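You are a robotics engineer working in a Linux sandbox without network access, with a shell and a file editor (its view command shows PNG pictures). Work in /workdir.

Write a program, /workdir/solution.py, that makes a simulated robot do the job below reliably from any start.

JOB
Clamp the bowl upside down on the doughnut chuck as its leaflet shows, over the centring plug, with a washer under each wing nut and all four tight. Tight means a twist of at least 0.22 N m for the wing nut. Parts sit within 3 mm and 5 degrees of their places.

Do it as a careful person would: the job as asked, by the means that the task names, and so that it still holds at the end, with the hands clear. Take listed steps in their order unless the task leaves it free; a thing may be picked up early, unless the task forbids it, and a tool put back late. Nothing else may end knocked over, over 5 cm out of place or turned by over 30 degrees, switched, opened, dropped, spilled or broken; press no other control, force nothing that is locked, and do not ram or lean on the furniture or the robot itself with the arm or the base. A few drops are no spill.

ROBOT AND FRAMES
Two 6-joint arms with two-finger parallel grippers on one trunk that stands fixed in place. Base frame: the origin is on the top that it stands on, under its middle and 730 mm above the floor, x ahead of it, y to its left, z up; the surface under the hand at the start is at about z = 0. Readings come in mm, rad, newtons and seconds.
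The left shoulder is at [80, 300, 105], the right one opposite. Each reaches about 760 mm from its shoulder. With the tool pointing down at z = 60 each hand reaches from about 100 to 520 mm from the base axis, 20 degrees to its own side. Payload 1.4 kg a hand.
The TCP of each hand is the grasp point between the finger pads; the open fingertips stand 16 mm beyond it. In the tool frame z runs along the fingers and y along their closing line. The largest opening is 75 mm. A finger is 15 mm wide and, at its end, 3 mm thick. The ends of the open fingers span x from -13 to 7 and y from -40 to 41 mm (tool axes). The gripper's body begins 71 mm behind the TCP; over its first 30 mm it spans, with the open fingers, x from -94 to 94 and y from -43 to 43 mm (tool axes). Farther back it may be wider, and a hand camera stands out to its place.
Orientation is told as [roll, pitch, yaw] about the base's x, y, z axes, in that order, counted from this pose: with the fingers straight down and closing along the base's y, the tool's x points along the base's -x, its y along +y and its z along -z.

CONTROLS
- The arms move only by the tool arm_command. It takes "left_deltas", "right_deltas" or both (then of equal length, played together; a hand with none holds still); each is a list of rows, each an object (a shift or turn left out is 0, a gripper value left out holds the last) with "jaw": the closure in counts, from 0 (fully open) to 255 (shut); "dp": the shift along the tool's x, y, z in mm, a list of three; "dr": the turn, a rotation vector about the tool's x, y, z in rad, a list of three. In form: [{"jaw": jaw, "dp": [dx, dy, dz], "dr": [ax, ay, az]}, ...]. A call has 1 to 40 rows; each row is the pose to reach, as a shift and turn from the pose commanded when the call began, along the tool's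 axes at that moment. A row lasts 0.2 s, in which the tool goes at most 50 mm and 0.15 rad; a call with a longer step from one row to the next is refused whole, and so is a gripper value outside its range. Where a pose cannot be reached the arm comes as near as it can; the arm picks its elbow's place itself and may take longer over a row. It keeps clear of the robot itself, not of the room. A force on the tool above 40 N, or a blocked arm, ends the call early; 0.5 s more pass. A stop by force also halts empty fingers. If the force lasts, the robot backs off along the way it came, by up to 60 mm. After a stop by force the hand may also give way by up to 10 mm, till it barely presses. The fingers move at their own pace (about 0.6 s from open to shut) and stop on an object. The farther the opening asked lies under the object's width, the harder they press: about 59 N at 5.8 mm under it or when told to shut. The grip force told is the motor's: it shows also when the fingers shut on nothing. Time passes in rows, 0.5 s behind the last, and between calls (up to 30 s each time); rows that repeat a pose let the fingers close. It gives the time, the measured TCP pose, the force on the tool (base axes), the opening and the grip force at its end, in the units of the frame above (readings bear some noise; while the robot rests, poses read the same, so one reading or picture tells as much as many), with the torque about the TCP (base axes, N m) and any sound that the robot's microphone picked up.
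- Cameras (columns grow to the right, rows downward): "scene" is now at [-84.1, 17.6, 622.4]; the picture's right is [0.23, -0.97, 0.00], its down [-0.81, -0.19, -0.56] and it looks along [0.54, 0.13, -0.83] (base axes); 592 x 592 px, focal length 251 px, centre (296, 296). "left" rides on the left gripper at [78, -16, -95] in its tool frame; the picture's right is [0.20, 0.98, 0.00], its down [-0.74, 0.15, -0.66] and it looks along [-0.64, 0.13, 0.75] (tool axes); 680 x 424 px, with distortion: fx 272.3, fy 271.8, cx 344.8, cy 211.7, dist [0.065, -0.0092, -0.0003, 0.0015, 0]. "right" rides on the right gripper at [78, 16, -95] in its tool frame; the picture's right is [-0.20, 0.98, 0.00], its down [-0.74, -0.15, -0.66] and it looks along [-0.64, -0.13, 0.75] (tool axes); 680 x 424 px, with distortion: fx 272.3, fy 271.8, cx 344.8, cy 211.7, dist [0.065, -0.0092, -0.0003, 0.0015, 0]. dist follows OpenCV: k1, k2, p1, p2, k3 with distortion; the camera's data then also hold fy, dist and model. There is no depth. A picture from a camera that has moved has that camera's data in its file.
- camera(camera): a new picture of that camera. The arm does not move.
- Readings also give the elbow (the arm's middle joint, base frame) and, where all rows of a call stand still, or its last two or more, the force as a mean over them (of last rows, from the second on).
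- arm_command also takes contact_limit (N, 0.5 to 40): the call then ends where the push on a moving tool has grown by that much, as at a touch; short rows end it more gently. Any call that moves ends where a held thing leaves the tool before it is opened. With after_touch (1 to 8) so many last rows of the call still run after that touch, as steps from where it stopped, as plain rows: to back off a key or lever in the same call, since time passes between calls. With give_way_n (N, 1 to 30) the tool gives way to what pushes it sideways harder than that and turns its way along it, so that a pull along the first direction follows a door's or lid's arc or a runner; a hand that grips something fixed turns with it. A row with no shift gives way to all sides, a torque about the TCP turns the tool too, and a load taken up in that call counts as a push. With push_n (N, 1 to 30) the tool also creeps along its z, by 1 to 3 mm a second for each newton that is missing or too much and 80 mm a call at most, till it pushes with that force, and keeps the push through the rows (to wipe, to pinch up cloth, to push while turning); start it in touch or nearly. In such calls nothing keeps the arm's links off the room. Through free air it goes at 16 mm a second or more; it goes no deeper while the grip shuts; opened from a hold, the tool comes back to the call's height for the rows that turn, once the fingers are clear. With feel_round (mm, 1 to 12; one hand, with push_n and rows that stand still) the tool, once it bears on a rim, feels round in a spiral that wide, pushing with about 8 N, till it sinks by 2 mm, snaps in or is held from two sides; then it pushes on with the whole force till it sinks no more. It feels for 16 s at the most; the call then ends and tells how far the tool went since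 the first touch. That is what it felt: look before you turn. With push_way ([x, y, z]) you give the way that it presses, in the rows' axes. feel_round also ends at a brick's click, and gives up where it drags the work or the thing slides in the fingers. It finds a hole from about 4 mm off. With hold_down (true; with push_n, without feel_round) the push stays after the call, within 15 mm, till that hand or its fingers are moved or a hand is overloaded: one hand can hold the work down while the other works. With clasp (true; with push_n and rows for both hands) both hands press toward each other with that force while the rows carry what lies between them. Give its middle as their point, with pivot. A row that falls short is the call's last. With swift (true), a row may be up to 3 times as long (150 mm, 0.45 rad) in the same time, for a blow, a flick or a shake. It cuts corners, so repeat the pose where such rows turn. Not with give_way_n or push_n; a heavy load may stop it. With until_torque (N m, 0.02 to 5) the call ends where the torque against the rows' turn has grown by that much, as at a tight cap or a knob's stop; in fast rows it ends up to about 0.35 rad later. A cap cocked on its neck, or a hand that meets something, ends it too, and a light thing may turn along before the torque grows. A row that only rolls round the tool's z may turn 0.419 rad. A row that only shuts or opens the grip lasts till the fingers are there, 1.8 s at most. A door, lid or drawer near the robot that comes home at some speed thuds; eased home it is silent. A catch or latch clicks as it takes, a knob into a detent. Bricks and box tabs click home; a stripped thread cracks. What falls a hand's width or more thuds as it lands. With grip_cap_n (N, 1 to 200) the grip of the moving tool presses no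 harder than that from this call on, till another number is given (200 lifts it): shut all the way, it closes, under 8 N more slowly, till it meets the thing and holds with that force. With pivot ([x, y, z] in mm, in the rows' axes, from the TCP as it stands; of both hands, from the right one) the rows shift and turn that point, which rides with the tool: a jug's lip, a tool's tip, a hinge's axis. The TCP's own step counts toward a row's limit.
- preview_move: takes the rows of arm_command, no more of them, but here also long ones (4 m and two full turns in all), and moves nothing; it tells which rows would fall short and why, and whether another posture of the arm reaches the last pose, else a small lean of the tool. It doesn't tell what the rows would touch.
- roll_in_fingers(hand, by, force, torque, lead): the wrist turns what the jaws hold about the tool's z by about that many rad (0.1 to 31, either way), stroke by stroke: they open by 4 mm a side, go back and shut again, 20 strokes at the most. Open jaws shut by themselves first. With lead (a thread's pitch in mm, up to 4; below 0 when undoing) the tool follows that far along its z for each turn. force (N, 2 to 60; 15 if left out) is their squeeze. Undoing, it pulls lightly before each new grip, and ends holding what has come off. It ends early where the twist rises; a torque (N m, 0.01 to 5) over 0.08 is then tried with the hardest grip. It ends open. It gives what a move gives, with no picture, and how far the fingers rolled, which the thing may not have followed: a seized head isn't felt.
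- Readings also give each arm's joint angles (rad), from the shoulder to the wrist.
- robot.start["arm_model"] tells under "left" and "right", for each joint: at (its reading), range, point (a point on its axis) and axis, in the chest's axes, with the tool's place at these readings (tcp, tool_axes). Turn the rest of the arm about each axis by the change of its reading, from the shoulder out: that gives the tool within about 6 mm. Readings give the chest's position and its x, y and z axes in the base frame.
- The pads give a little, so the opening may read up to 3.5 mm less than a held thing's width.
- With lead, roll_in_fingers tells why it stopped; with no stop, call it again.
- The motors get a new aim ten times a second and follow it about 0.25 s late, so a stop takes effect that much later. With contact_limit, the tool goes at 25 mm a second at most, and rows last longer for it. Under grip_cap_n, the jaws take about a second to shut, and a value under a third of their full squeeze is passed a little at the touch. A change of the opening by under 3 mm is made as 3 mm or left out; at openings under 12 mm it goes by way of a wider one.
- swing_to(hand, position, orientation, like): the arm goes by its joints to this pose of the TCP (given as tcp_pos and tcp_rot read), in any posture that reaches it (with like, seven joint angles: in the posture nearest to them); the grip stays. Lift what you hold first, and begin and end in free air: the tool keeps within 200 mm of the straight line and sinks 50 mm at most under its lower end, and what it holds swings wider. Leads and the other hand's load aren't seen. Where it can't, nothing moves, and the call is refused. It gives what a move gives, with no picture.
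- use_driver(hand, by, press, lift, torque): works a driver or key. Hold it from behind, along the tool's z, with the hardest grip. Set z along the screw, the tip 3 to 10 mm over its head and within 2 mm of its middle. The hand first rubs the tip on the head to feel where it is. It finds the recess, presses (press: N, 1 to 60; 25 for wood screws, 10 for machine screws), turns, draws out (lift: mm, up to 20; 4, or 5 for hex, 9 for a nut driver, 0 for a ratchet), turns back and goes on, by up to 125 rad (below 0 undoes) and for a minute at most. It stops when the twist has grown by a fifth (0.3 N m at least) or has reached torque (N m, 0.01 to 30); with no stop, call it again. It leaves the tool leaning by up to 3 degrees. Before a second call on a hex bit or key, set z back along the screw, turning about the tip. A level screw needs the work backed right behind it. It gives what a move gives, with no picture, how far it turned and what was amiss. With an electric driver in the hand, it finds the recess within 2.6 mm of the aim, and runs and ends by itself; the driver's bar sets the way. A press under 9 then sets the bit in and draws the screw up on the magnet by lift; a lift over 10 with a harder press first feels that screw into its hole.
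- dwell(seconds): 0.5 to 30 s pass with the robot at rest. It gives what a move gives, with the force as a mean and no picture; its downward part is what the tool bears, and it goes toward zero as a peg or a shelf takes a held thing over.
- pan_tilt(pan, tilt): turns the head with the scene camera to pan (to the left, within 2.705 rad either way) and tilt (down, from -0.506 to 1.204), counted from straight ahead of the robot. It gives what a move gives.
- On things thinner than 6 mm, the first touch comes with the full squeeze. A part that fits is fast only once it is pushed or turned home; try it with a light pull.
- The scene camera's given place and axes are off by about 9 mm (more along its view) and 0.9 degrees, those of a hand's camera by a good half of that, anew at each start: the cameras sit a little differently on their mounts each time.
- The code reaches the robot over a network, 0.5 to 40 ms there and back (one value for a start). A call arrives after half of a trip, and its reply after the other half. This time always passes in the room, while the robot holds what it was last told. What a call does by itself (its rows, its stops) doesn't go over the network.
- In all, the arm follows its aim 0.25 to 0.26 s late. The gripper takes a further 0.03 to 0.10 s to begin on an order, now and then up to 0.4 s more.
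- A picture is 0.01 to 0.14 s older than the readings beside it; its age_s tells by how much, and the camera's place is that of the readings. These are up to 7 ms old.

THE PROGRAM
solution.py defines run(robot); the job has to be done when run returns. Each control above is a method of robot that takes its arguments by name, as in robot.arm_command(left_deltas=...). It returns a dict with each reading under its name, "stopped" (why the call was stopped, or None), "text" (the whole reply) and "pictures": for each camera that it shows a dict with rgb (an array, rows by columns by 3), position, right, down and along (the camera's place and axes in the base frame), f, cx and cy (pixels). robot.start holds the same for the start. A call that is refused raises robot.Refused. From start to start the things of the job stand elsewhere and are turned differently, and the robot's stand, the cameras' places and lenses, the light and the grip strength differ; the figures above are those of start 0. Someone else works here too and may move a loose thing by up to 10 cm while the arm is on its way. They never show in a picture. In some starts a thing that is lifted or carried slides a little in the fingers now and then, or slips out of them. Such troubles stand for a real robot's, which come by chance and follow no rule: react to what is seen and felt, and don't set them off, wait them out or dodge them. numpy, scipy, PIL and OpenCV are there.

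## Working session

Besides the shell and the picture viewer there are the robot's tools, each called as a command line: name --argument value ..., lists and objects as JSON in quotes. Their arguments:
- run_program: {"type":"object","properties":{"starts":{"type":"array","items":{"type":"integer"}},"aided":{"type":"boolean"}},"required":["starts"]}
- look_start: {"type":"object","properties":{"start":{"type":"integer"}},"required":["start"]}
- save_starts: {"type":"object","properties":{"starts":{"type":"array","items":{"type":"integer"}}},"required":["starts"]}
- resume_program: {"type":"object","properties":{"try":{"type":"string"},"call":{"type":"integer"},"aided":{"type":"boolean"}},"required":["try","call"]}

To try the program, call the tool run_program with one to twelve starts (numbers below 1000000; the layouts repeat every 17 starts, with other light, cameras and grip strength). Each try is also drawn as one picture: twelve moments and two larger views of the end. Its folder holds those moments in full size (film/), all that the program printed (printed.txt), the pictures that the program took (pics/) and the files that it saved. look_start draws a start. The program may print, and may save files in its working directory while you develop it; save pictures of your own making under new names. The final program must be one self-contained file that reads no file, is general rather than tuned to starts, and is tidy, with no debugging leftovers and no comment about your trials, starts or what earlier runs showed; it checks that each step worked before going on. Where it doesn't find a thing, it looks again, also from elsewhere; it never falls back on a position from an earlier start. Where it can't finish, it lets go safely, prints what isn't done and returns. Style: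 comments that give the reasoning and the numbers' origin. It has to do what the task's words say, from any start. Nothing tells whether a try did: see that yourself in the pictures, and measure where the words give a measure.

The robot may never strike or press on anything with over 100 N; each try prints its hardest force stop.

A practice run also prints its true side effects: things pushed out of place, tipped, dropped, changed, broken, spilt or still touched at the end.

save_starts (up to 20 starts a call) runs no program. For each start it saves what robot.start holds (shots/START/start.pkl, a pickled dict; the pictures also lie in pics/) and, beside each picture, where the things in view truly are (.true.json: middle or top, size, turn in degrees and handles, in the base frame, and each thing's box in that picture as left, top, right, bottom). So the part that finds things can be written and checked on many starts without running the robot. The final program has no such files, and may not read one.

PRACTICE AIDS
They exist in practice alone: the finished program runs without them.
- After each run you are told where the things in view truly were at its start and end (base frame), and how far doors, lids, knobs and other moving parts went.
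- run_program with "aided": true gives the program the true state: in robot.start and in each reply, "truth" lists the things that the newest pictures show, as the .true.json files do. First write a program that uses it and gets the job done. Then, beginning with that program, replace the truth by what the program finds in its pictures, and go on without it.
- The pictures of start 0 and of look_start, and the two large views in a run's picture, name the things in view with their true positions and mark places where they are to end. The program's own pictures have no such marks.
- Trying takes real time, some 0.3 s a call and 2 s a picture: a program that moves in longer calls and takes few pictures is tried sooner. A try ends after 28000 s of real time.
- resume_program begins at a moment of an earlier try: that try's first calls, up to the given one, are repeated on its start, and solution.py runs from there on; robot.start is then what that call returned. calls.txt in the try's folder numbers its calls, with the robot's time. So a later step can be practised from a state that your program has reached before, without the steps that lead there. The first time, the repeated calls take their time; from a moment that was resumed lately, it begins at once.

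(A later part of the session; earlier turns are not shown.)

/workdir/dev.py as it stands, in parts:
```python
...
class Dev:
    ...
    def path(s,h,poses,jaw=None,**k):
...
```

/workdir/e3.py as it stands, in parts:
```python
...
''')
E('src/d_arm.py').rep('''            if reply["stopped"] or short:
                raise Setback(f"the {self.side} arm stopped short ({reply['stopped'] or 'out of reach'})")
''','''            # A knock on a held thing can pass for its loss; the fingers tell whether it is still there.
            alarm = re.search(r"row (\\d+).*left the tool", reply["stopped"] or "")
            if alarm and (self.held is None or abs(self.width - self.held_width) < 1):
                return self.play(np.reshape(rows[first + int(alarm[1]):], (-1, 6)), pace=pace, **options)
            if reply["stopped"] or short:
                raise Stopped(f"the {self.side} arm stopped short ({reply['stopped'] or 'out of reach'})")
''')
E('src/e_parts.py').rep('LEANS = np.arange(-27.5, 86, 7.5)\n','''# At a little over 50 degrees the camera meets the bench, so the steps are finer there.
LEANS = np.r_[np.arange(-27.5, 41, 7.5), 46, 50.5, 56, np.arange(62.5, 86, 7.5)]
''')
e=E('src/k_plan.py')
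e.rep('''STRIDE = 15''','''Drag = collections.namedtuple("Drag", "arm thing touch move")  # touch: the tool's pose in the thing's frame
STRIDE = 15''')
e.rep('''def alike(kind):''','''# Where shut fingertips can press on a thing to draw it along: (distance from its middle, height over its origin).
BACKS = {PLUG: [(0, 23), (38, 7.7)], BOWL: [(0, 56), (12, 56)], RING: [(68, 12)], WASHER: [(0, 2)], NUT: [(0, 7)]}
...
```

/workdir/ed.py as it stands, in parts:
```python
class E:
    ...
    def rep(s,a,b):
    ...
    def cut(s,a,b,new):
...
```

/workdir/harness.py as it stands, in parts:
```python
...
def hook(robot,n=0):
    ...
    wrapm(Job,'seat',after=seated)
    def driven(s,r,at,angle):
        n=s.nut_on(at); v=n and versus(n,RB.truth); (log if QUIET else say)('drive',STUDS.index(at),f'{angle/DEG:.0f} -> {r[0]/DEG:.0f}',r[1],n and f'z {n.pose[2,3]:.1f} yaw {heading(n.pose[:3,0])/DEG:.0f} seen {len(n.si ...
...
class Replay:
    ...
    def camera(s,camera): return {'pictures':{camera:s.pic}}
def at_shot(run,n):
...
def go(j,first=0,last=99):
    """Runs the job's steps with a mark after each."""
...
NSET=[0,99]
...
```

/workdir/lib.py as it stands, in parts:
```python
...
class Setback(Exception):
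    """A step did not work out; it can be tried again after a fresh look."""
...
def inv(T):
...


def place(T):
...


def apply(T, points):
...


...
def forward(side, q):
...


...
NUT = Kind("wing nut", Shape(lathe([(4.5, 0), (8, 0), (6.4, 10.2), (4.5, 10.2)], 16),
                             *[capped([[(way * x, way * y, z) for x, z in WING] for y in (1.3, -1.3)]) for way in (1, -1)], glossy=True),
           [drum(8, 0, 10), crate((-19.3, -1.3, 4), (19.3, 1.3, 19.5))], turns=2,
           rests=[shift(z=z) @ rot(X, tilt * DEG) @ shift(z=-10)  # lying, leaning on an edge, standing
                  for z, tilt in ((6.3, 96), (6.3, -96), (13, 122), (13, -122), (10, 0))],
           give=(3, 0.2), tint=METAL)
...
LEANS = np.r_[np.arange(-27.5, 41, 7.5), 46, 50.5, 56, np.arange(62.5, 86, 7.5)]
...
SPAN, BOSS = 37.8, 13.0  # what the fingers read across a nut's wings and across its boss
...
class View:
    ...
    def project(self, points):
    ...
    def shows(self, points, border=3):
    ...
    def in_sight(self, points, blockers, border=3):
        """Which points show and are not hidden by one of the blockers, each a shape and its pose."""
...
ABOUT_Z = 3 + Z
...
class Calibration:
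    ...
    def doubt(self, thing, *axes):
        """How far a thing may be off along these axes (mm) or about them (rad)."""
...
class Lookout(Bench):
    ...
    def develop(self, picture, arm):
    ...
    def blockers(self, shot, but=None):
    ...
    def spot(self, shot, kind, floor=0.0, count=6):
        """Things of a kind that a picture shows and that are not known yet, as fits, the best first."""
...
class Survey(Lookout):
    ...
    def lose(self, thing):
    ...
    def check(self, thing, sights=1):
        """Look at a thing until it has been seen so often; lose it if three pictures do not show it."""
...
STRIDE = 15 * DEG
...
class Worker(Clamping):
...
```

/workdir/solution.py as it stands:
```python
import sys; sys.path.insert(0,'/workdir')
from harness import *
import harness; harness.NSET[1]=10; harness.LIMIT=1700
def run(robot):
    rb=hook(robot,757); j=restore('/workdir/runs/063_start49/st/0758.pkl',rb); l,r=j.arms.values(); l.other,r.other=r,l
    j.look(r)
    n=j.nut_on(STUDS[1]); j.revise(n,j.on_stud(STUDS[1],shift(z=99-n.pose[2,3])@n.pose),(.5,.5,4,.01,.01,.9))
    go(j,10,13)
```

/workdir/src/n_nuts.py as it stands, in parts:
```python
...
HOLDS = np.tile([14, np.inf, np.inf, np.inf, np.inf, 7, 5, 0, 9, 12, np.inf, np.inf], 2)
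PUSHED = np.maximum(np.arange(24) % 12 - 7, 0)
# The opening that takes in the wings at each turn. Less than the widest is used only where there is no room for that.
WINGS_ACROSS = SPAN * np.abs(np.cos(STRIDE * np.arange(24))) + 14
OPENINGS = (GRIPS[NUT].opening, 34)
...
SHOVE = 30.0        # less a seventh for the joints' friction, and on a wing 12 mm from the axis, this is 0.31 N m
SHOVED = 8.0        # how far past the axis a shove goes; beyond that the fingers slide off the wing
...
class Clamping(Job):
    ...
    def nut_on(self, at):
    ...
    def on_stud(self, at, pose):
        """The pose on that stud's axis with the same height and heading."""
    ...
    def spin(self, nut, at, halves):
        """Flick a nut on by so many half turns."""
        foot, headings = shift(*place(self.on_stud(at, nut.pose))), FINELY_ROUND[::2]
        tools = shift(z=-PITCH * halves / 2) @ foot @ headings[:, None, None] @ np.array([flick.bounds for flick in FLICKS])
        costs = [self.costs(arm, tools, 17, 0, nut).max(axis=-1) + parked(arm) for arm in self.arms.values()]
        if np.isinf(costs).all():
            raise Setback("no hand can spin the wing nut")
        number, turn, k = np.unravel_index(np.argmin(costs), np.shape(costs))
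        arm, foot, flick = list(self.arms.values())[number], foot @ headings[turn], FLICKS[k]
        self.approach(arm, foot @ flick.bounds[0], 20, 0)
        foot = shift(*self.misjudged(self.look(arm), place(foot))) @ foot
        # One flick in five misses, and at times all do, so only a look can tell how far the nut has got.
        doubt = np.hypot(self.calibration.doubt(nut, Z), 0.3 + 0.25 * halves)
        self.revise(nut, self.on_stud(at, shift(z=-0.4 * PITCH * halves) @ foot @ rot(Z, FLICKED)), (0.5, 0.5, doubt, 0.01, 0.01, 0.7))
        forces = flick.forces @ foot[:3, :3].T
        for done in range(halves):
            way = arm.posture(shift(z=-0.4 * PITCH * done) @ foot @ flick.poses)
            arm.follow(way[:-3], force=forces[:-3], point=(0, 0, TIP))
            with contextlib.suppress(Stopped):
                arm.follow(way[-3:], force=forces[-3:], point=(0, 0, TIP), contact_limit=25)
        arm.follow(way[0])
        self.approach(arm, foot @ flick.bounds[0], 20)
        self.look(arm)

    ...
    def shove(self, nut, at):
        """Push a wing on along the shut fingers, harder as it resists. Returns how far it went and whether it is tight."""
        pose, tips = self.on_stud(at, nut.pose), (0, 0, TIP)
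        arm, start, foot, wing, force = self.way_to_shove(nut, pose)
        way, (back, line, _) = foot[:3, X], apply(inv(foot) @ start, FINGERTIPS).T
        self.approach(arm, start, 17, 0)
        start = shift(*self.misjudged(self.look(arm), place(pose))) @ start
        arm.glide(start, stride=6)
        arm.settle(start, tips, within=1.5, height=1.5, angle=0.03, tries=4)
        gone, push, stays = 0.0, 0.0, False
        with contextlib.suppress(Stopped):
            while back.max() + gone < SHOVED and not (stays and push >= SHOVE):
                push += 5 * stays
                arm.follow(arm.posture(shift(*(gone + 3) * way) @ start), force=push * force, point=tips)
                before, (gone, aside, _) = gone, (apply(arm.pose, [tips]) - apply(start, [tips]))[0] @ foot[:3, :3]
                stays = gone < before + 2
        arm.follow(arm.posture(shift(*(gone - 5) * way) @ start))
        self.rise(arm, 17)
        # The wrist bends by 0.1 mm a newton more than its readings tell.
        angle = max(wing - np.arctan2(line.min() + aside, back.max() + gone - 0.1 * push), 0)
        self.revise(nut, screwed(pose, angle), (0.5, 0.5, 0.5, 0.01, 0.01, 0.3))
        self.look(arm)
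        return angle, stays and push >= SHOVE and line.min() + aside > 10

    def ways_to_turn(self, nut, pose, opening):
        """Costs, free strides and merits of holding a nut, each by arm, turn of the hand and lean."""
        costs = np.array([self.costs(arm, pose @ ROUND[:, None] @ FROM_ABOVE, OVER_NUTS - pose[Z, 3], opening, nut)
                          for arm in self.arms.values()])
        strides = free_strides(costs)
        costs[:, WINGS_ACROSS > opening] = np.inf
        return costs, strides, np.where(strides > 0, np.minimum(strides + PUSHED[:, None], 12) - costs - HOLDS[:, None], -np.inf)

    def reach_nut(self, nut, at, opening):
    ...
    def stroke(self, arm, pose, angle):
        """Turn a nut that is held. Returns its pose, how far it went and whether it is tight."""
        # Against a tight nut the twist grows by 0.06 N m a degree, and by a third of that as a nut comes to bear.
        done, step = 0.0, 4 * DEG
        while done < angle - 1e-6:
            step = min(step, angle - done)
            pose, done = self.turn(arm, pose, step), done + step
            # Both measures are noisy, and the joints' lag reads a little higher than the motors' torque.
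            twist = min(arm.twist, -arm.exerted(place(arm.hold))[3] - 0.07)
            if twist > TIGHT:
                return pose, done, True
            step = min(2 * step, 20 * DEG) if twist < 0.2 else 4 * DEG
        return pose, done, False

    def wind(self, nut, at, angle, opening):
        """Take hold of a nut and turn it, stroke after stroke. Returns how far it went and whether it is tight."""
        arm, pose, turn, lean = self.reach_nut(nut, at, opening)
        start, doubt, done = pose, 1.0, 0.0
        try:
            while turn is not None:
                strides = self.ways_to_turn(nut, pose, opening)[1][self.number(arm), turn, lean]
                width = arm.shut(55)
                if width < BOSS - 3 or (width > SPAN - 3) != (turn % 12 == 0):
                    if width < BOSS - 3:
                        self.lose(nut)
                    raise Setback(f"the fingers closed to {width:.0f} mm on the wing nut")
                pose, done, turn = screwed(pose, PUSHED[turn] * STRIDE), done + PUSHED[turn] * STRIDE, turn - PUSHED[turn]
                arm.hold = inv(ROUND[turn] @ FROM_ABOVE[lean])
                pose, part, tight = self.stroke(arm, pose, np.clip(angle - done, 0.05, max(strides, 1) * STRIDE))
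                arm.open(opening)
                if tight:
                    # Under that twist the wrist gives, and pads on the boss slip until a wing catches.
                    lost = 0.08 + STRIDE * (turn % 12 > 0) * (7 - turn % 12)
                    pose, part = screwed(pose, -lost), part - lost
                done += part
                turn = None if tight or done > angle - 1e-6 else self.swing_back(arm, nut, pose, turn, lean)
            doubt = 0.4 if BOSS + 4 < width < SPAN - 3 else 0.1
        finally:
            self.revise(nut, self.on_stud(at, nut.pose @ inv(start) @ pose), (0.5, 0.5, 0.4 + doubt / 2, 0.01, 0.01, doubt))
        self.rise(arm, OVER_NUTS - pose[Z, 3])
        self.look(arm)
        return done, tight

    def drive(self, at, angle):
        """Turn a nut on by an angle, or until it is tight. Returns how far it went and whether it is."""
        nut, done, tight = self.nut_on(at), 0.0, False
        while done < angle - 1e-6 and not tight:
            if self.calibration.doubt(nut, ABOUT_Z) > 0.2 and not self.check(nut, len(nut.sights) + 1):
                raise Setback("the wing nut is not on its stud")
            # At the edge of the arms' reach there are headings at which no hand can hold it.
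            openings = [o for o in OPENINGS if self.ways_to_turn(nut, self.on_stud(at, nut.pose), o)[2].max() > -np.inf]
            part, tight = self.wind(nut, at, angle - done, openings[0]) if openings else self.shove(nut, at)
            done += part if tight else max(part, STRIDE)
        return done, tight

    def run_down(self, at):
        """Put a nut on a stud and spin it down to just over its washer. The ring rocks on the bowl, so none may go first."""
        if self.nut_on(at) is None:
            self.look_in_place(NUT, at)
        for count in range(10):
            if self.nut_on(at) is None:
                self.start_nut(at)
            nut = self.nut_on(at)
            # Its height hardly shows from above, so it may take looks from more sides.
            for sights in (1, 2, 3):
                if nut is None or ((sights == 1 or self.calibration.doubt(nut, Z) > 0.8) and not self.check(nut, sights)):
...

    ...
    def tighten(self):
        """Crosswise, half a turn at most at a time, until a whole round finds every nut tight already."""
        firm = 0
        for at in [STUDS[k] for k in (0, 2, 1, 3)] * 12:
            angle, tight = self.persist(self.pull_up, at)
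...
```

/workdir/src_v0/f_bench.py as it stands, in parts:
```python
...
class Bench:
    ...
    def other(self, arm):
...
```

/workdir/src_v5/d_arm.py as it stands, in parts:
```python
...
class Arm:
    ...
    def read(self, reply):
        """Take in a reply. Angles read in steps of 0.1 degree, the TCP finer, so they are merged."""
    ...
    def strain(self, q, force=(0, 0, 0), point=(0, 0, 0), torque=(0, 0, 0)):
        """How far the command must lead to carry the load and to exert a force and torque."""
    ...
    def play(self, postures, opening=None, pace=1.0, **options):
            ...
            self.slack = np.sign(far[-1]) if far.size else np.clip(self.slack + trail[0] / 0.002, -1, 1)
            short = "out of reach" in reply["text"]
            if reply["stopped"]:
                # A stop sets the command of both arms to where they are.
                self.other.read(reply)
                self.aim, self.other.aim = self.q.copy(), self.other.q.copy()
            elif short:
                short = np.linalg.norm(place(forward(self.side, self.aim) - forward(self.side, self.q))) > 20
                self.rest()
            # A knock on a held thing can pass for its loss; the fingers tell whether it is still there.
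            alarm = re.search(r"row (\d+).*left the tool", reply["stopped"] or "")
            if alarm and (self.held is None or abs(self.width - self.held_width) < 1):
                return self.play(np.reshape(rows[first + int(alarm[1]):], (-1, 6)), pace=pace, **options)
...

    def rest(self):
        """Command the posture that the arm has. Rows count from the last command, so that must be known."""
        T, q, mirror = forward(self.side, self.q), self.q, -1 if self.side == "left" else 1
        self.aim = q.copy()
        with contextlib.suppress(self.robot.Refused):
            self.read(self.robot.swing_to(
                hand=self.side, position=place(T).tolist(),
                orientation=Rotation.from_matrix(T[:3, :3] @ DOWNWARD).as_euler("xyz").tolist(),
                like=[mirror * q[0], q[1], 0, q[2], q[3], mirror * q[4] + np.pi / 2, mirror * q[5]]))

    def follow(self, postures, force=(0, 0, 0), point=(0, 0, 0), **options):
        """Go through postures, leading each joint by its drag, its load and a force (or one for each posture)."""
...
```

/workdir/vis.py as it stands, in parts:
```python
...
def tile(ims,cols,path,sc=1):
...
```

```bash
cd /workdir; cp -r src src_v6; cat > e4.py <<'E'
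from ed import E
E('src/d_arm.py').rep('''            short = "out of reach" in reply["text"]
            if reply["stopped"]:
                # A stop sets the command of both arms to where they are.
                self.other.read(reply)
                self.aim, self.other.aim = self.q.copy(), self.other.q.copy()
            elif short:
                short = np.linalg.norm(place(forward(self.side, self.aim) - forward(self.side, self.q))) > 20
                self.rest()
            # A knock on a held thing can pass for its loss; the fingers tell whether it is still there.
            alarm = re.search(r"row (\\d+).*left the tool", reply["stopped"] or "")
''','''            alarm = re.search(r"row (\\d+).*left the tool", reply["stopped"] or "")
            short = "out of reach" in reply["text"]
            if reply["stopped"]:
                # A stop sets the command of both arms to where they are, but one that has been pushing then springs back.
                self.other.read(reply)
                self.aim, self.other.aim = self.q.copy(), self.other.q.copy()
                if not alarm:
                    self.rest()
            elif short:
                short = np.linalg.norm(place(forward(self.side, self.aim) - forward(self.side, self.q))) > 20
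                self.rest()
            # A knock on a held thing can pass for its loss; the fingers tell whether it is still there.
''').rep('''        T, q, mirror = forward(self.side, self.q), self.q, -1 if self.side == "left" else 1
        self.aim = q.copy()
        with contextlib.suppress(self.robot.Refused):
''','''        self.aim, q = self.q.copy(), self.q + self.strain(self.q)
        T, mirror = forward(self.side, q), -1 if self.side == "left" else 1
        with contextlib.suppress(self.robot.Refused):
''').rep('''mirror * q[4] + np.pi / 2, mirror * q[5]]))
''','''mirror * q[4] + np.pi / 2, mirror * q[5]]))
            self.aim = q
''')
E('src/n_nuts.py').rep('''PUSHED = np.maximum(np.arange(24) % 12 - 7, 0)
''','''PUSHED = np.maximum(np.arange(24) % 12 - 7, 0)
SLIPS = np.tile([0, 0, 0, 0, 0, 2, 1, 0, 0, 0, 0, 0], 2)  # strides for which pads on the boss slip round a tight nut
''').rep('''        return costs, strides, np.where(strides > 0, np.minimum(strides + PUSHED[:, None], 12) - costs - HOLDS[:, None], -np.inf)
''','''        merits = np.minimum(strides + PUSHED[:, None], 12) - costs - HOLDS[:, None]
        return costs, strides, np.where(strides > SLIPS[:, None], merits, -np.inf)
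''').rep('''            # Both measures are noisy''','''            if arm.width < BOSS - 3:
                raise Setback("the fingers have slipped off the wing nut")
            # Both measures are noisy''').rep('''    def wind(self, nut, at, angle, opening):
        """Take hold of a nut and turn it, stroke after stroke. Returns how far it went and whether it is tight."""
''','''    def wind(self, nut, at, opening, angle=np.pi):
        """Take hold of a nut and turn it, stroke after stroke. Returns how far it went and whether it is tight."""
''').rep('''                    if width < BOSS - 3:
                        self.lose(nut)
''','').rep('''lost = 0.08 + STRIDE * (turn % 12 > 0) * (7 - turn % 12)''','''lost = 0.08 + STRIDE * SLIPS[turn]''').rep('''            doubt = 0.4 if BOSS + 4 < width < SPAN - 3 else 0.1
''','''            doubt = 0.4 if BOSS + 4 < width < SPAN - 3 or LEANS[lean] > 45 else 0.15
''').cut('''    def drive(self, at, angle):''','''    def run_down(self, at):''','').rep('''        if self.nut_on(at) is None:
            self.run_down(at)
        return self.drive(at, np.pi)
''','''        """Turn a nut on by half a turn at most. Returns how far it went and whether it is tight."""
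        if self.nut_on(at) is None:
            self.run_down(at)
        nut = self.nut_on(at)
        if not self.check(nut, max(len(nut.sights) + (self.calibration.doubt(nut, ABOUT_Z) > 0.2), 1)):
            raise Setback("the wing nut is not on its stud")
        for opening in OPENINGS:
            if self.ways_to_turn(nut, self.on_stud(at, nut.pose), opening)[2].max() > -np.inf:
                return self.wind(nut, at, opening)
        # At the edge of the arms' reach there are headings at which no hand can hold it.
        return self.shove(nut, at)
''').rep('''"""Crosswise, half a turn at most at a time, until''','''"""Crosswise and a little at a time, until''').rep('(0, 2, 1, 3)] * 12','(0, 2, 1, 3)] * 20').rep('''        with contextlib.suppress(Stopped):
            while back.max() + gone < SHOVED and not (stays and push >= SHOVE):
''','''        try:
            while back.max() + gone < SHOVED and not (stays and push >= SHOVE):
''').rep('''                stays = gone < before + 2
''','''                stays = gone < before + 2
            tight = stays and push >= SHOVE
        except Stopped:
            # The robot stops at a reading of 40 N, of which the joints' friction makes up to 15 in this direction.
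            tight = push >= 25
''').rep('''        return angle, stays and push >= SHOVE and line''','''        return angle, tight and line''').rep("gone, push, stays = 0.0, 0.0, False","gone, aside, push, stays = 0.0, 0.0, 0.0, False")
E
python3 e4.py; python3 build.py; sed -i 's/def driven(s,r,at,angle):/def driven(s,r,at):/; s/f.{angle\/DEG:.0f} -> {r\[0\]\/DEG:.0f}.,r\[1\],n and/f"{r[0]\/DEG:.0f}",r[1],n and/; s/wrapm(Clamping,.drive.,after=driven)/wrapm(Clamping,"pull_up",after=driven)/' harness.py; grep -n "driven" -A2 harness.py | cut -c1-200; python3 t59.py | tail -28
```

```text
83:    def driven(s,r,at):
84-        n=s.nut_on(at); v=n and versus(n,RB.truth); (log if QUIET else say)('drive',STUDS.index(at),f"{r[0]/DEG:.0f}",r[1],n and f'z {n.pose[2,3]:.1f} yaw {heading(n.pose[:3,0])/DEG:.0f} seen {len(
85:    wrapm(Clamping,"pull_up",after=driven)
86-    def spun(s,r,n,at,halves):
87-        v=versus(n,RB.truth); a=next(a for a in s.arms.values() if not parked(a)); (log if QUIET else say)('spin',STUDS.index(at),halves,r,a.side,f'lean {180-tilt_of(a.pose)/DEG:.0f} z {n._z:.1f} -
0 flick options 238 0 340 True 1.1 0.2
1 flick options 331 1 50 (46, -60) 1.4 0.2
2 flick options 14 0 320 (58, 75) 2.5 0.1
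   0 [np.float64(-inf), np.float64(-inf)] right head 50 lean 70 wing 130 F [ 1.   -0.15 -0.18] 0.1
   15 [np.float64(-inf), np.float64(-inf)] right head 50 lean 70 wing 145 F [ 1.   -0.15 -0.17] 0.1
   30 [np.float64(-inf), np.float64(-inf)] left head -45 lean 70 wing 75 F [ 1.    0.15 -0.2 ] 0.1
   45 [np.float64(-inf), np.float64(-inf)] left head -40 lean 66 wing 85 F [ 1.    0.09 -0.23] 0.1
   60 [np.float64(-8.6), np.float64(-8.7)] left head -40 lean 66 wing 100 F [ 1.    0.09 -0.23] 0.1
   75 [np.float64(-5.9), np.float64(-5.9)] left head -25 lean 58 wing 100 F [ 1.    0.1  -0.29] 0.1
   90 [np.float64(-13.9), np.float64(-13.9)] left head -10 lean 58 wing 100 F [ 1.   -0.2  -0.33] 0.1
   105 [np.float64(-15.9), np.float64(-inf)] right head 10 lean 70 wing 95 F [ 1.    0.1  -0.23] 0.1
   120 [np.float64(-inf), np.float64(-inf)] right head 20 lean 58 wing 100 F [ 1.    0.16 -0.31] 0.1
   135 [np.float64(-22.6), np.float64(-inf)] right head 35 lean 62 wing 100 F [ 1.    0.01 -0.27] 0.1
   150 [np.float64(-19.9), np.float64(-inf)] right head 50 lean 70 wing 100 F [ 1.   -0.14 -0.18] 0.1
   165 [np.float64(-inf), np.float64(-inf)] right head 50 lean 70 wing 115 F [ 1.   -0.14 -0.18] 0.1
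3 flick options 35 0 330 (50, 75) 1.7 0.1
   0 [np.float64(-9.0), np.float64(-9.0)] left head 30 lean 62 wing 150 F [ 1.   -0.47 -0.34] 0.1
   15 [np.float64(-11.0), np.float64(-inf)] left head -55 lean 70 wing 70 F [ 1.    0.36 -0.26] 0.1
   30 [np.float64(-inf), np.float64(-inf)] left head -45 lean 66 wing 75 F [ 1.    0.2  -0.22] 0.1
   45 [np.float64(-16.0), np.float64(-inf)] left head -45 lean 66 wing 90 F [ 1.    0.2  -0.22] 0.1
   60 [np.float64(-15.0), np.float64(-inf)] left head -40 lean 62 wing 100 F [ 1.    0.15 -0.26] 0.1
   75 [np.float64(-inf), np.float64(-inf)] left head -25 lean 54 wing 100 F [ 1.    0.01 -0.35] 0.1
   90 [np.float64(-inf), np.float64(-inf)] left head -10 lean 50 wing 100 F [ 1.    0.06 -0.35] 0.2
   105 [np.float64(-inf), np.float64(-inf)] left head 5 lean 54 wing 100 F [ 1.   -0.08 -0.29] 0.2
   120 [np.float64(-inf), np.float64(-inf)] left head 15 lean 62 wing 105 F [ 1.   -0.17 -0.24] 0.1
   135 [np.float64(-inf), np.float64(-inf)] left head 15 lean 62 wing 120 F [ 1.   -0.18 -0.21] 0.1
   150 [np.float64(-2.0), np.float64(-2.0)] left head 15 lean 62 wing 135 F [ 1.   -0.18 -0.21] 0.1
   165 [np.float64(-1.0), np.float64(-1.0)] left head 15 lean 62 wing 150 F [ 1.   -0.18 -0.21] 0.1
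```

```bash
cd /workdir; cat > dev_full.py <<'E'
import sys; sys.path.insert(0,'/workdir')
from harness import *
import harness; harness.QUIET=True; harness.LIMIT=2200; harness.NSET[1]=16
def run(robot): go(Worker(hook(robot)))
E
cp dev_full.py solution.py
```

```text
(no output)
```

run_program --starts '[40,41]' --aided false

```text
start 40: the program ran to its end; ended at 1979 s after 959 calls; force stops 0; side effects: none; picture: runs/069_start40/film.png
truly, at the start (base frame, mm): centring plug middle [168.0, -108.0, 13.0], turned 98.0 degrees; turned bowl middle [376.0, -304.0, 28.0], turned -112.0 degrees; plywood clamp ring middle [525.0, 439.0, 17.0], turned 57.0 degrees; steel washer middle [231.0, 366.0, 19.0], turned -91.0 degrees; steel washer middle [230.0, 310.0, 19.0], turned -91.0 degrees; steel washer middle [229.0, 254.0, 19.0], turned -91.0 degrees; steel washer middle [228.0, 198.0, 19.0], turned -91.0 degrees; wing nut middle [420.0, 125.0, 6.0], turned 105.0 degrees; wing nut middle [289.0, 348.0, 14.0], turned 122.0 degrees; wing nut middle [368.0, 135.0, 6.0], turned 128.0 degrees; wing nut middle [488.0, 103.0, 6.0], turned -134.0 degrees; ring rest middle [444.0, 407.0, 8.0], turned -113.0 degrees; long peg board middle [254.0, 281.0, 11.0], turned -91.0 degrees; chuck leaflet middle [625.0, -275.0, 133.0], turned -89.0 degrees; turned spindle middle [413.0, -700.0, 21.0], turned -90.0 degrees; acorn finial middle [267.0, -686.0, 13.0], turned -90.0 degrees
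truly, at the end (base frame, mm): turned bowl middle [355.0, -136.0, 76.0], turned -67.0 degrees; plywood clamp ring middle [354.0, -136.0, 86.0], turned 0.0 degrees; steel washer middle [298.0, -192.0, 93.0], turned -120.0 degrees; steel washer middle [411.0, -79.0, 94.0], turned 165.0 degrees; steel washer middle [411.0, -192.0, 93.0], turned -149.0 degrees; steel washer middle [298.0, -79.0, 93.0], turned -135.0 degrees; wing nut middle [412.0, -192.0, 104.0], turned -154.0 degrees; wing nut middle [298.0, -192.0, 104.0], turned -67.0 degrees; wing nut middle [412.0, -78.0, 105.0], turned 161.0 degrees; wing nut middle [298.0, -78.0, 105.0], turned 47.0 degrees; long peg board middle [253.0, 281.0, 11.0], turned -91.0 degrees
108 SETBACK no wing nut to be found
168 SETBACK no wing nut to be found
196 seated plug [ 0.04 -0.26 47.65] tilt 0.2 None
220 seated bowl [-0.15 -0.68 48.99] tilt 0.2 None
256 seated ring [-0.4   0.41 79.31] tilt 1.1 None
283 seated washer [57.48 55.59 91.78] tilt 0.2 None
311 seated washer [-57.37  56.16  91.51] tilt 0.9 None
336 seated washer [-56.2  -57.38  92.09] tilt 0.4 None
359 seated washer [ 56.27 -57.12  90.82] tilt 1.0 None
373 lose wing nut [487.51 106.56   6.3 ]
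373 SETBACK the fingers closed to 0 mm on the wing nut
384 lose wing nut [411.44 -78.02 106.12]
843 SETBACK the fingers closed to 37 mm on the wing nut
959 FINISHED robot 1979s cpu 332s

start 41: the program ran to its end; ended at 1742 s after 899 calls; force stops 0; side effects: none; picture: runs/069_start41/film.png
truly, at the start (base frame, mm): centring plug middle [134.0, -143.0, 13.0], turned 47.0 degrees; turned bowl middle [439.0, -317.0, 28.0], turned 111.0 degrees; plywood clamp ring middle [574.0, 376.0, 18.0], turned -31.0 degrees; steel washer middle [257.0, 368.0, 19.0], turned -86.0 degrees; steel washer middle [261.0, 312.0, 19.0], turned -86.0 degrees; steel washer middle [265.0, 257.0, 19.0], turned -86.0 degrees; steel washer middle [269.0, 201.0, 19.0], turned -86.0 degrees; wing nut middle [168.0, 262.0, 6.0], turned 143.0 degrees; wing nut middle [513.0, 93.0, 6.0], turned -136.0 degrees; wing nut middle [301.0, 479.0, 6.0], turned -122.0 degrees; wing nut middle [215.0, 118.0, 6.0], turned 130.0 degrees; long peg board middle [287.0, 286.0, 11.0], turned -86.0 degrees; ring rest middle [507.0, 323.0, 8.0], turned -79.0 degrees; chuck leaflet middle [634.0, -260.0, 133.0], turned -90.0 degrees; turned spindle middle [413.0, -700.0, 21.0], turned -90.0 degrees
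truly, at the end (base frame, mm): turned bowl middle [355.0, -135.0, 76.0], turned 155.0 degrees; plywood clamp ring middle [354.0, -135.0, 86.0], turned -90.0 degrees; steel washer middle [297.0, -79.0, 93.0], turned -180.0 degrees; steel washer middle [411.0, -79.0, 94.0], turned 75.0 degrees; steel washer middle [411.0, -192.0, 94.0], turned -135.0 degrees; steel washer middle [298.0, -192.0, 93.0], turned -135.0 degrees; wing nut middle [298.0, -192.0, 104.0], turned -128.0 degrees; wing nut middle [412.0, -78.0, 105.0], turned 177.0 degrees; wing nut middle [412.0, -192.0, 105.0], turned 136.0 degrees; wing nut middle [298.0, -78.0, 104.0], turned -83.0 degrees; long peg board middle [286.0, 286.0, 11.0], turned -86.0 degrees
95 seated plug [ 0.18 -0.57 47.05] tilt 0.3 None
115 seated bowl [ 0.32 -0.62 48.47] tilt 0.2 None
145 seated ring [ 0.94 -0.08 80.41] tilt 1.2 None
163 seated washer [56.58 56.74 90.7 ] tilt 1.3 None
183 seated washer [-57.21  56.67  90.88] tilt 0.5 None
211 seated washer [-56.52 -56.61  92.38] tilt 0.6 None
237 seated washer [ 56.25 -56.76  90.69] tilt 0.1 None
663 SETBACK the fingers closed to 37 mm on the wing nut
899 FINISHED robot 1742s cpu 175s
```

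```bash
cd /workdir; ls -d runs/069*; for s in 40 41; do echo == $s; grep -E 'drive|spin|MARK next|SETBACK|lose' runs/069_start$s/log.txt | cut -c1-110 | sed -n '10,200p'; done
```

```text
runs/069_start40
runs/069_start41
== 40
50 close look wing nut [ 401.44 -201.29    6.56]
55 close look wing nut [361.3  130.05   6.91]
57 close look wing nut [361.33 130.16   6.3 ]
59 close look wing nut [497.89  97.26   5.24]
61 close look wing nut [495.3   96.95   7.23]
71 close look wing nut [379.76 342.14   3.93]
78 close look wing nut [ 162.21 -160.43    7.68]
108 SETBACK no wing nut to be found
168 SETBACK no wing nut to be found
174 close look wing nut [277.78 343.95  14.05]
176 close look wing nut [281.66 343.95  13.25]
194 close look plug [ 355.29 -134.81   47.09]
196 MARK next 4 after fitting the plug robot 595s cpu 144s
218 close look bowl [ 355.46 -135.21   48.43]
220 MARK next 5 after fitting the bowl robot 628s cpu 2s
220 close look ring [524.12 439.68   9.88]
253 close look ring [ 354.07 -134.89   78.95]
256 MARK next 6 after fitting the ring robot 684s cpu 3s
281 close look washer [298.91 -77.52  90.05]
283 MARK next 7 after fitting washer 1 robot 719s cpu 2s
308 close look washer [ 298.71 -191.84   91.14]
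311 MARK next 8 after fitting washer 2 robot 763s cpu 2s
334 close look washer [ 412.54 -190.46   91.15]
336 MARK next 9 after fitting washer 3 robot 798s cpu 2s
357 close look washer [411.65 -78.57  90.03]
359 MARK next 10 after fitting washer 4 robot 832s cpu 2s
367 close look wing nut [494.63  99.62   7.44]
369 close look wing nut [494.63  99.62   7.44]
371 close look wing nut [494.63  99.62   7.44]
373 lose wing nut [487.51 106.56   6.3 ]
373 SETBACK the fingers closed to 0 mm on the wing nut
375 close look wing nut [411.42 -78.04  96.12]
378 close look wing nut [411.42 -78.04  96.12]
380 close look wing nut [411.42 -78.04  96.12]
382 close look wing nut [411.42 -78.04  96.12]
384 lose wing nut [411.44 -78.02 106.12]
388 close look wing nut [507.28  94.57  10.73]
393 close look wing nut [507.42  96.76   9.62]
413 close look wing nut [130.13 -76.98  -0.09]
441 close look wing nut [411.68 -77.79 100.57]
472 spin 3 12 None right lean 17 z 101.0 -> 93.9 94.0 yaw 60 96 seen 1 None
486 close look wing nut [118.63  85.62   7.23]
505 close look wing nut [267.84  39.06  -0.19]
533 close look wing nut [ 411.17 -191.13  101.17]
562 spin 2 11 None right lean 17 z 100.7 -> 95.2 94.8 yaw 60 54 seen 1 None
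571 spin 2 2 None right lean 17 z 94.8 -> 94.1 93.9 yaw 60 57 seen 1 None
590 close look wing nut [393.79 148.61   7.3 ]
611 close look wing nut [132.22  80.08   0.05]
634 close look wing nut [298.18 -77.77 101.02]
636 close look wing nut [298.4  -77.67 100.83]
665 spin 0 11 None right lean 17 z 100.7 -> 95.6 95.5 yaw 70 73 seen 1 None
676 spin 0 3 None right lean 17 z 95.5 -> 94.7 95.0 yaw 70 67 seen 1 None
685 spin 0 2 None right lean 18 z 95.0 -> 94.4 94.4 yaw 70 58 seen 1 None
705 close look wing nut [297.17  63.4    7.41]
723 close look wing nut [130.12  79.97   0.05]
750 close look wing nut [ 297.98 -191.02  100.32]
752 close look wing nut [ 298.23 -190.93  100.11]
779 spin 1 10 None right lean 18 z 100.0 -> 95.4 96.3 yaw 50 19 seen 1 None
792 spin 1 4 None right lean 18 z 96.3 -> 94.7 94.2 yaw 50 29 seen 1 None
792 MARK next 11 after fitting the wing nuts robot 1775s cpu 110s
818 drive 0 180 False z 94.1 yaw -124 seen 1 None
839 drive 2 43 True z 93.9 yaw 16 seen 1 None
843 SETBACK the fingers closed to 37 mm on the wing nut
845 close look wing nut [ 297.96 -191.06   94.29]
883 drive 1 107 True z 94.1 yaw -67 seen 1 None
908 drive 3 120 False z 94.3 yaw -21 seen 1 None
923 drive 0 15 True z 94.0 yaw -140 seen 1 None
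936 drive 2 3 True z 94.1 yaw 16 seen 1 None
947 drive 1 7 True z 93.7 yaw -78 seen 1 None
958 drive 3 -1 True z 94.2 yaw -29 seen 1 None
958 MARK next 12 after tightening the wing nuts robot 1974s cpu 20s
959 MARK next 13 after taking the hands away robot 1979s cpu 0s
== 41
52 close look wing nut [515.59  81.25  16.1 ]
54 close look wing nut [519.9   85.82   6.27]
56 close look wing nut [310.39 474.19   7.97]
58 close look wing nut [311.01 474.14   5.35]
60 close look wing nut [ 507.29 -267.81   -2.31]
68 close look wing nut [208.82 112.27   6.9 ]
70 close look wing nut [209.78 111.97   6.75]
93 close look plug [ 356.87 -135.71   46.83]
95 MARK next 4 after fitting the plug robot 262s cpu 34s
113 close look bowl [ 356.66 -135.7    48.09]
115 MARK next 5 after fitting the bowl robot 294s cpu 2s
115 close look ring [576.4  376.93  11.6 ]
142 close look ring [ 356.92 -135.02   80.01]
145 MARK next 6 after fitting the ring robot 343s cpu 2s
160 close look washer [300.02 -78.58  90.41]
163 MARK next 7 after fitting washer 1 robot 376s cpu 2s
181 close look washer [ 299.58 -192.46   90.36]
183 MARK next 8 after fitting washer 2 robot 407s cpu 2s
209 close look washer [ 413.8  -192.29   91.21]
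211 MARK next 9 after fitting washer 3 robot 447s cpu 2s
235 close look washer [413.43 -79.26  90.49]
237 MARK next 10 after fitting washer 4 robot 487s cpu 2s
239 close look wing nut [522.2   84.26   6.17]
255 close look wing nut [231.82   0.1    0.03]
279 close look wing nut [413.33 -78.74 100.32]
310 spin 3 12 None right lean 17 z 100.9 -> 93.6 96.0 yaw 60 64 seen 1 None
310 close look wing nut [413.17 -79.04  95.98]
325 spin 3 4 None right lean 17 z 96.0 -> 93.2 94.4 yaw 60 73 seen 1 None
328 close look wing nut [312.82 474.2    5.95]
343 close look wing nut [231.55   1.67   0.04]
377 close look wing nut [ 412.44 -192.53  101.31]
379 close look wing nut [ 412.74 -192.39  100.81]
408 spin 2 11 None right lean 18 z 100.7 -> 95.2 96.4 yaw 60 57 seen 1 None
408 close look wing nut [ 412.68 -192.27   96.39]
423 spin 2 4 None right lean 17 z 96.2 -> 94.7 95.4 yaw 60 77 seen 1 None
434 spin 2 3 None right lean 17 z 95.4 -> 93.6 94.3 yaw 20 99 seen 1 None
449 close look wing nut [232.38   0.87   0.04]
473 close look wing nut [299.57 -78.63 101.24]
504 spin 0 12 None right lean 18 z 101.1 -> 95.2 96.3 yaw 70 71 seen 1 None
517 spin 0 4 None right lean 17 z 96.3 -> 94.6 95.1 yaw 70 83 seen 1 None
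526 spin 0 2 None right lean 18 z 95.1 -> 94.5 94.8 yaw 70 79 seen 1 None
535 spin 0 2 None right lean 17 z 94.8 -> 94.2 94.2 yaw 70 77 seen 1 None
552 close look wing nut [130.39 -77.97  -0.1 ]
572 close look wing nut [ 299.6  -191.56  101.63]
603 spin 1 12 None right lean 18 z 101.3 -> 95.7 96.9 yaw 50 68 seen 1 None
618 spin 1 5 None right lean 17 z 96.9 -> 94.7 95.4 yaw 50 83 seen 1 None
629 spin 1 3 None right lean 18 z 95.4 -> 93.9 94.5 yaw 50 80 seen 1 None
629 MARK next 11 after fitting the wing nuts robot 1393s cpu 55s
658 drive 0 158 True z 94.2 yaw -77 seen 1 None
663 SETBACK the fingers closed to 37 mm on the wing nut
665 close look wing nut [ 412.8  -192.11   94.5 ]
682 drive 2 11 True z 94.6 yaw 148 seen 1 None
706 drive 1 180 False z 93.9 yaw -101 seen 1 None
723 drive 3 90 False z 94.6 yaw -17 seen 1 None
736 drive 0 7 True z 94.2 yaw -79 seen 1 None
749 drive 2 7 True z 94.1 yaw 143 seen 1 None
778 drive 1 180 False z 93.1 yaw 75 seen 1 None
792 drive 3 75 False z 94.3 yaw -92 seen 0 None
807 drive 0 11 True z 93.9 yaw -91 seen 1 None
819 drive 2 7 True z 93.9 yaw 139 seen 1 None
838 drive 1 31 True z 93.3 yaw 52 seen 1 None
862 drive 3 99 True z 94.3 yaw 167 seen 1 None
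872 drive 0 -1 True z 93.9 yaw -94 seen 1 None
885 drive 2 7 True z 94.1 yaw 136 seen 1 None
898 drive 1 11 True z 93.5 yaw 42 seen 1 None
898 MARK next 12 after tightening the wing nuts robot 1738s cpu 30s
899 MARK next 13 after taking the hands away robot 1742s cpu 0s
```

```bash
cd /workdir; awk '$1<200' runs/069_start40/log.txt | grep -v ' look ' | cut -c1-120 | head -120
```

```text
6 adopt leaflet 0.71 [ 616.77 -266.44  133.  ]
6 adopt ring 0.83 [523.4  448.94  10.43]
6 adopt chuck 0.76 [ 354.57 -128.07    0.  ]
6 adopt peg board 0.77 [250.58 286.03  11.  ]
6 adopt bowl 0.85 [ 377.34 -301.28   28.  ]
6 adopt plug 0.71 [ 168.08 -105.51   12.5 ]
6 MARK next 1 after finding the chuck robot 8s cpu 21s
20 MARK next 2 after calibrating the left arm robot 74s cpu 12s
36 MARK next 3 after calibrating the right arm robot 127s cpu 12s
47 find wing nut
52 search wing nut
57 adopt wing nut 0.86 [369.16 136.34   5.58]
57 adopt wing nut 0.76 [421.24 125.53   4.62]
61 adopt wing nut 0.84 [488.08 103.82   6.44]
63 search wing nut
65 search wing nut
67 search wing nut
69 search wing nut
73 search wing nut
75 search wing nut
80 search wing nut
83 search wing nut
85 search wing nut
87 search wing nut
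89 search wing nut
91 search wing nut
93 search wing nut
95 search wing nut
98 search wing nut
100 search wing nut
102 search wing nut
108 SETBACK no wing nut to be found
110 find wing nut
110 search wing nut
113 search wing nut
116 search wing nut
118 search wing nut
120 search wing nut
120 search wing nut
123 search wing nut
125 search wing nut
127 search wing nut
130 search wing nut
133 search wing nut
136 search wing nut
139 search wing nut
139 search wing nut
144 search wing nut
146 search wing nut
148 search wing nut
150 search wing nut
150 search wing nut
152 search wing nut
157 search wing nut
160 search wing nut
162 search wing nut
165 search wing nut
168 SETBACK no wing nut to be found
170 find wing nut
170 search wing nut
170 search wing nut
170 search wing nut
172 search wing nut
176 adopt wing nut 0.52 [289.75 349.33  10.9 ]
178 plan right plug [ 167.75 -108.99   27.75] lean 10 w 31 -> None
182 settle 0.75 in 0
183 settle 0.61 in 0
184 shut 30.7 37.9 [ 168.58 -109.23   27.11] lean 9
187 in hand [ 0.02  0.18 -0.42] [ 0.03 -0.18  0.03] vs truth None
188 settle 0.08 in 0
189 lower to 52.5 stays 2.2 [ 0.28  0.28 -3.01 -0.02]
190 rub (0.2, 0.7) [-1.2  -2.4  -9.63]
191 lower to 46.0 stays 3.0 [ 0.56  0.66 -3.09  0.01]
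196 seated plug [ 0.04 -0.26 47.65] tilt 0.2 None
196 MARK next 4 after fitting the plug robot 595s cpu 144s
196 plan right bowl [ 374.87 -303.43   62.2 ] lean 10 w 47.5 -> None
```

```bash
cd /workdir; cat sv.py; ls runs/069_start40/st/*.jpg | sed -n '1,80p' | xargs -n1 basename | tr '\n' ' '; grep -B6 -A1 'closed to 37' runs/069_start4[01]/log.txt | cut -c1-200; cat > t60.py <<'E'
from harness import *
import glob
run='069_start40'; P=np.array([289,348,14.])
for f in sorted(glob.glob(f'runs/{run}/st/*.pic')):
    n=int(f[-8:-4])
    if n>178: break
    j,arm,r=at_shot(run,n)
    if arm is None: continue
    shot=j.develop(r.pic,arm); p=apply(inv(j.camera(shot)),[P])
    if shot.view.shows(p)[0] and np.linalg.norm(p)<420:
        vis=shot.view.in_sight(p,j.blockers(shot))[0]
        fits=j.spot(shot,NUT)
        print(n,arm.side,round(np.linalg.norm(p)),shot.view.project(p)[0].round(),vis,[(round(f.merit,2),(apply(j.camera(shot)@f.pose,[[0,0,10]])[0]-P).round()) for f in fits if np.linalg.norm(place(j.camera(shot)@f.pose)-P)<40])
E
python3 t60.py
```

```text
# sv.py run n1 n2 ... : montage of annotated shots
import sys; from vis import *
a=sys.argv[2:]; sc=float(a.pop(0)) if '.' in a[0] else .55
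ims=[cv2.imread(f'runs/{sys.argv[1]}/st/{int(n):04d}.jpg') for n in a]
for im,n in zip(ims,a): cv2.putText(im,n,(10,40),0,1.3,(0,255,255),3)
tile(ims,2 if len(ims)<5 else 3,'view/c.png',sc)
0008.jpg 0010.jpg 0012.jpg 0014.jpg 0016.jpg 0018.jpg 0020.jpg 0023.jpg 0025.jpg 0028.jpg 0030.jpg 0032.jpg 0034.jpg 0036.jpg 0039.jpg 0041.jpg 0043.jpg 0045.jpg 0047.jpg 0050.jpg 0052.jpg 0055.jpg 0057.jpg 0059.jpg 0061.jpg 0063.jpg 0065.jpg 0067.jpg 0069.jpg 0071.jpg 0073.jpg 0075.jpg 0078.jpg 0080.jpg 0083.jpg 0085.jpg 0087.jpg 0089.jpg 0091.jpg 0093.jpg 0095.jpg 0098.jpg 0100.jpg 0102.jpg 0108.jpg 0113.jpg 0116.jpg 0118.jpg 0120.jpg 0123.jpg 0125.jpg 0127.jpg 0130.jpg 0133.jpg 0136.jpg 0139.jpg 0144.jpg 0146.jpg 0148.jpg 0150.jpg 0152.jpg 0157.jpg 0160.jpg 0162.jpg 0165.jpg 0168.jpg 0172.jpg 0174.jpg 0176.jpg 0178.jpg 0181.jpg 0187.jpg 0194.jpg 0196.jpg 0198.jpg 0208.jpg 0218.jpg 0220.jpg 0225.jpg 0227.jpg runs/069_start40/log.txt-839 look right leafl 0.57 ring 0.65 washe 0.82 wing  0.62 wing  0.56 | miss
runs/069_start40/log.txt-839 drive 2 43 True z 93.9 yaw 16 seen 1 None
runs/069_start40/log.txt-841 look right ring 0.85 chuck 0.66 bowl 0.54 washe 0.58 washe 0.83 wing  0.53 wing  0.28 wing  0.42 | miss
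runs/069_start40/log.txt-842 settle 1.35 in 0
runs/069_start40/log.txt-842 reach right turn 7 lean 2.5
runs/069_start40/log.txt-843 shut 36.6 49.7 [ 297.37 -191.21  113.29] lean 2
runs/069_start40/log.txt:843 SETBACK the fingers closed to 37 mm on the wing nut
runs/069_start40/log.txt-845 close look wing nut [ 297.96 -191.06   94.29]
--
runs/069_start41/log.txt-658 look right ring 0.79 bowl 0.63 washe 0.71 washe 0.69 wing  0.55 wing  0.48 | miss
runs/069_start41/log.txt-658 drive 0 158 True z 94.2 yaw -77 seen 1 None
runs/069_start41/log.txt-660 look right ring 0.78 bowl 0.53 chuck 0.42 leafl 0.43 washe 0.64 washe 0.47 washe 0.60 wing  0.29 washe 0.67 wing  0.38 wing  0.50 wing  0.57 | miss
runs/069_start41/log.txt-662 settle 0.39 in 1
runs/069_start41/log.txt-662 reach right turn 7 lean 2.5
runs/069_start41/log.txt-663 shut 37.2 50.3 [ 412.89 -191.69  115.05] lean 2
runs/069_start41/log.txt:663 SETBACK the fingers closed to 37 mm on the wing nut
runs/069_start41/log.txt-665 close look wing nut [ 412.8  -192.11   94.5 ]
8 left 306 [611.  84.] True []
18 left 262 [244.  80.] True [(np.float64(0.16), array([-22.,   2.,  -8.])), (np.float64(0.09), array([-9., 11., -3.]))]
39 left 253 [428. 225.] False []
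41 left 253 [402. 136.] True [(np.float64(0.26), array([ 8., 16., -8.]))]
43 left 216 [391.  82.] True [(np.float64(0.52), array([ 1.,  2., -1.]))]
45 left 254 [589. 203.] True [(np.float64(0.23), array([-7., 17., -4.])), (np.float64(0.17), array([-20.,  10.,  -9.])), (np.float64(0.16), array([ 7.,  5., -4.])), (np.float64(0.13), array([-5., 15., -4.]))]
47 left 305 [438. 188.] True [(np.float64(0.47), array([-1.,  4., -7.]))]
55 left 274 [494. 186.] True [(np.float64(0.25), array([-6., -1., -5.])), (np.float64(0.2), array([-5., 15., -4.])), (np.float64(0.15), array([ 5., -0., -2.]))]
57 left 287 [406. 368.] False []
63 left 374 [515. 319.] False []
73 left 209 [642.   9.] True [(np.float64(0.29), array([-4., 16., -6.])), (np.float64(0.17), array([-0., 14.,  4.]))]
75 left 311 [224. 274.] False []
89 left 298 [572. 173.] True [(np.float64(0.2), array([-7.,  9., -6.])), (np.float64(0.19), array([-18.,  11.,  -0.])), (np.float64(0.19), array([-7.,  8., -1.])), (np.float64(0.04), array([ 2.,  6., -1.]))]
108 left 403 [158. 389.] False []
116 left 253 [414. 166.] True [(np.float64(0.22), array([-19.,  -0.,  -1.])), (np.float64(0.21), array([-5., -2., -5.])), (np.float64(0.08), array([ 5., 10., -1.]))]
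136 left 299 [311. 199.] True [(np.float64(0.28), array([-4., 15., -4.])), (np.float64(0.15), array([-8., -0., -4.])), (np.float64(0.1), array([ 6., 11., -1.]))]
168 left 316 [401.  99.] True [(np.float64(0.25), array([ 7., 17., -9.])), (np.float64(0.24), array([-4., 14., -3.])), (np.float64(0.19), array([-6., -2., -5.])), (np.float64(0.19), array([-9.,  7.,  2.]))]
174 left 369 [663. 269.] True [(np.float64(0.84), array([-4.,  1., -4.]))]
176 left 194 [379.  60.] True [(np.float64(0.52), array([ 1.,  1., -4.])), (np.float64(0.25), array([ 7., 16., -9.]))]
178 left 196 [430. 106.] False [(np.float64(0.16), array([  6., -21.,  -7.]))]
```

```bash
cd /workdir; cat > t61.py <<'E'
from harness import *
run='069_start40'; P=np.array([289,348,14.]); ims=[]
for n in (18,41,43,47,55,116,136,168,174,176,178,45):
    j,arm,r=at_shot(run,n); shot=j.develop(r.pic,arm); p=apply(inv(j.camera(shot)),[P]); c,rw=shot.view.project(p)[0].astype(int)
    im=cv2.copyMakeBorder(bgr(r.pic,1),60,60,60,60,0)[rw:rw+120,c:c+120][::-1,::-1]; im=cv2.resize(im,None,fx=3,fy=3,interpolation=cv2.INTER_CUBIC); cv2.putText(im,str(n),(5,25),0,.8,(0,255,255),2); ims.append(im)
tile(ims,4,'view/c.png',1)
E
python3 t61.py
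```

```text
(no output)
```

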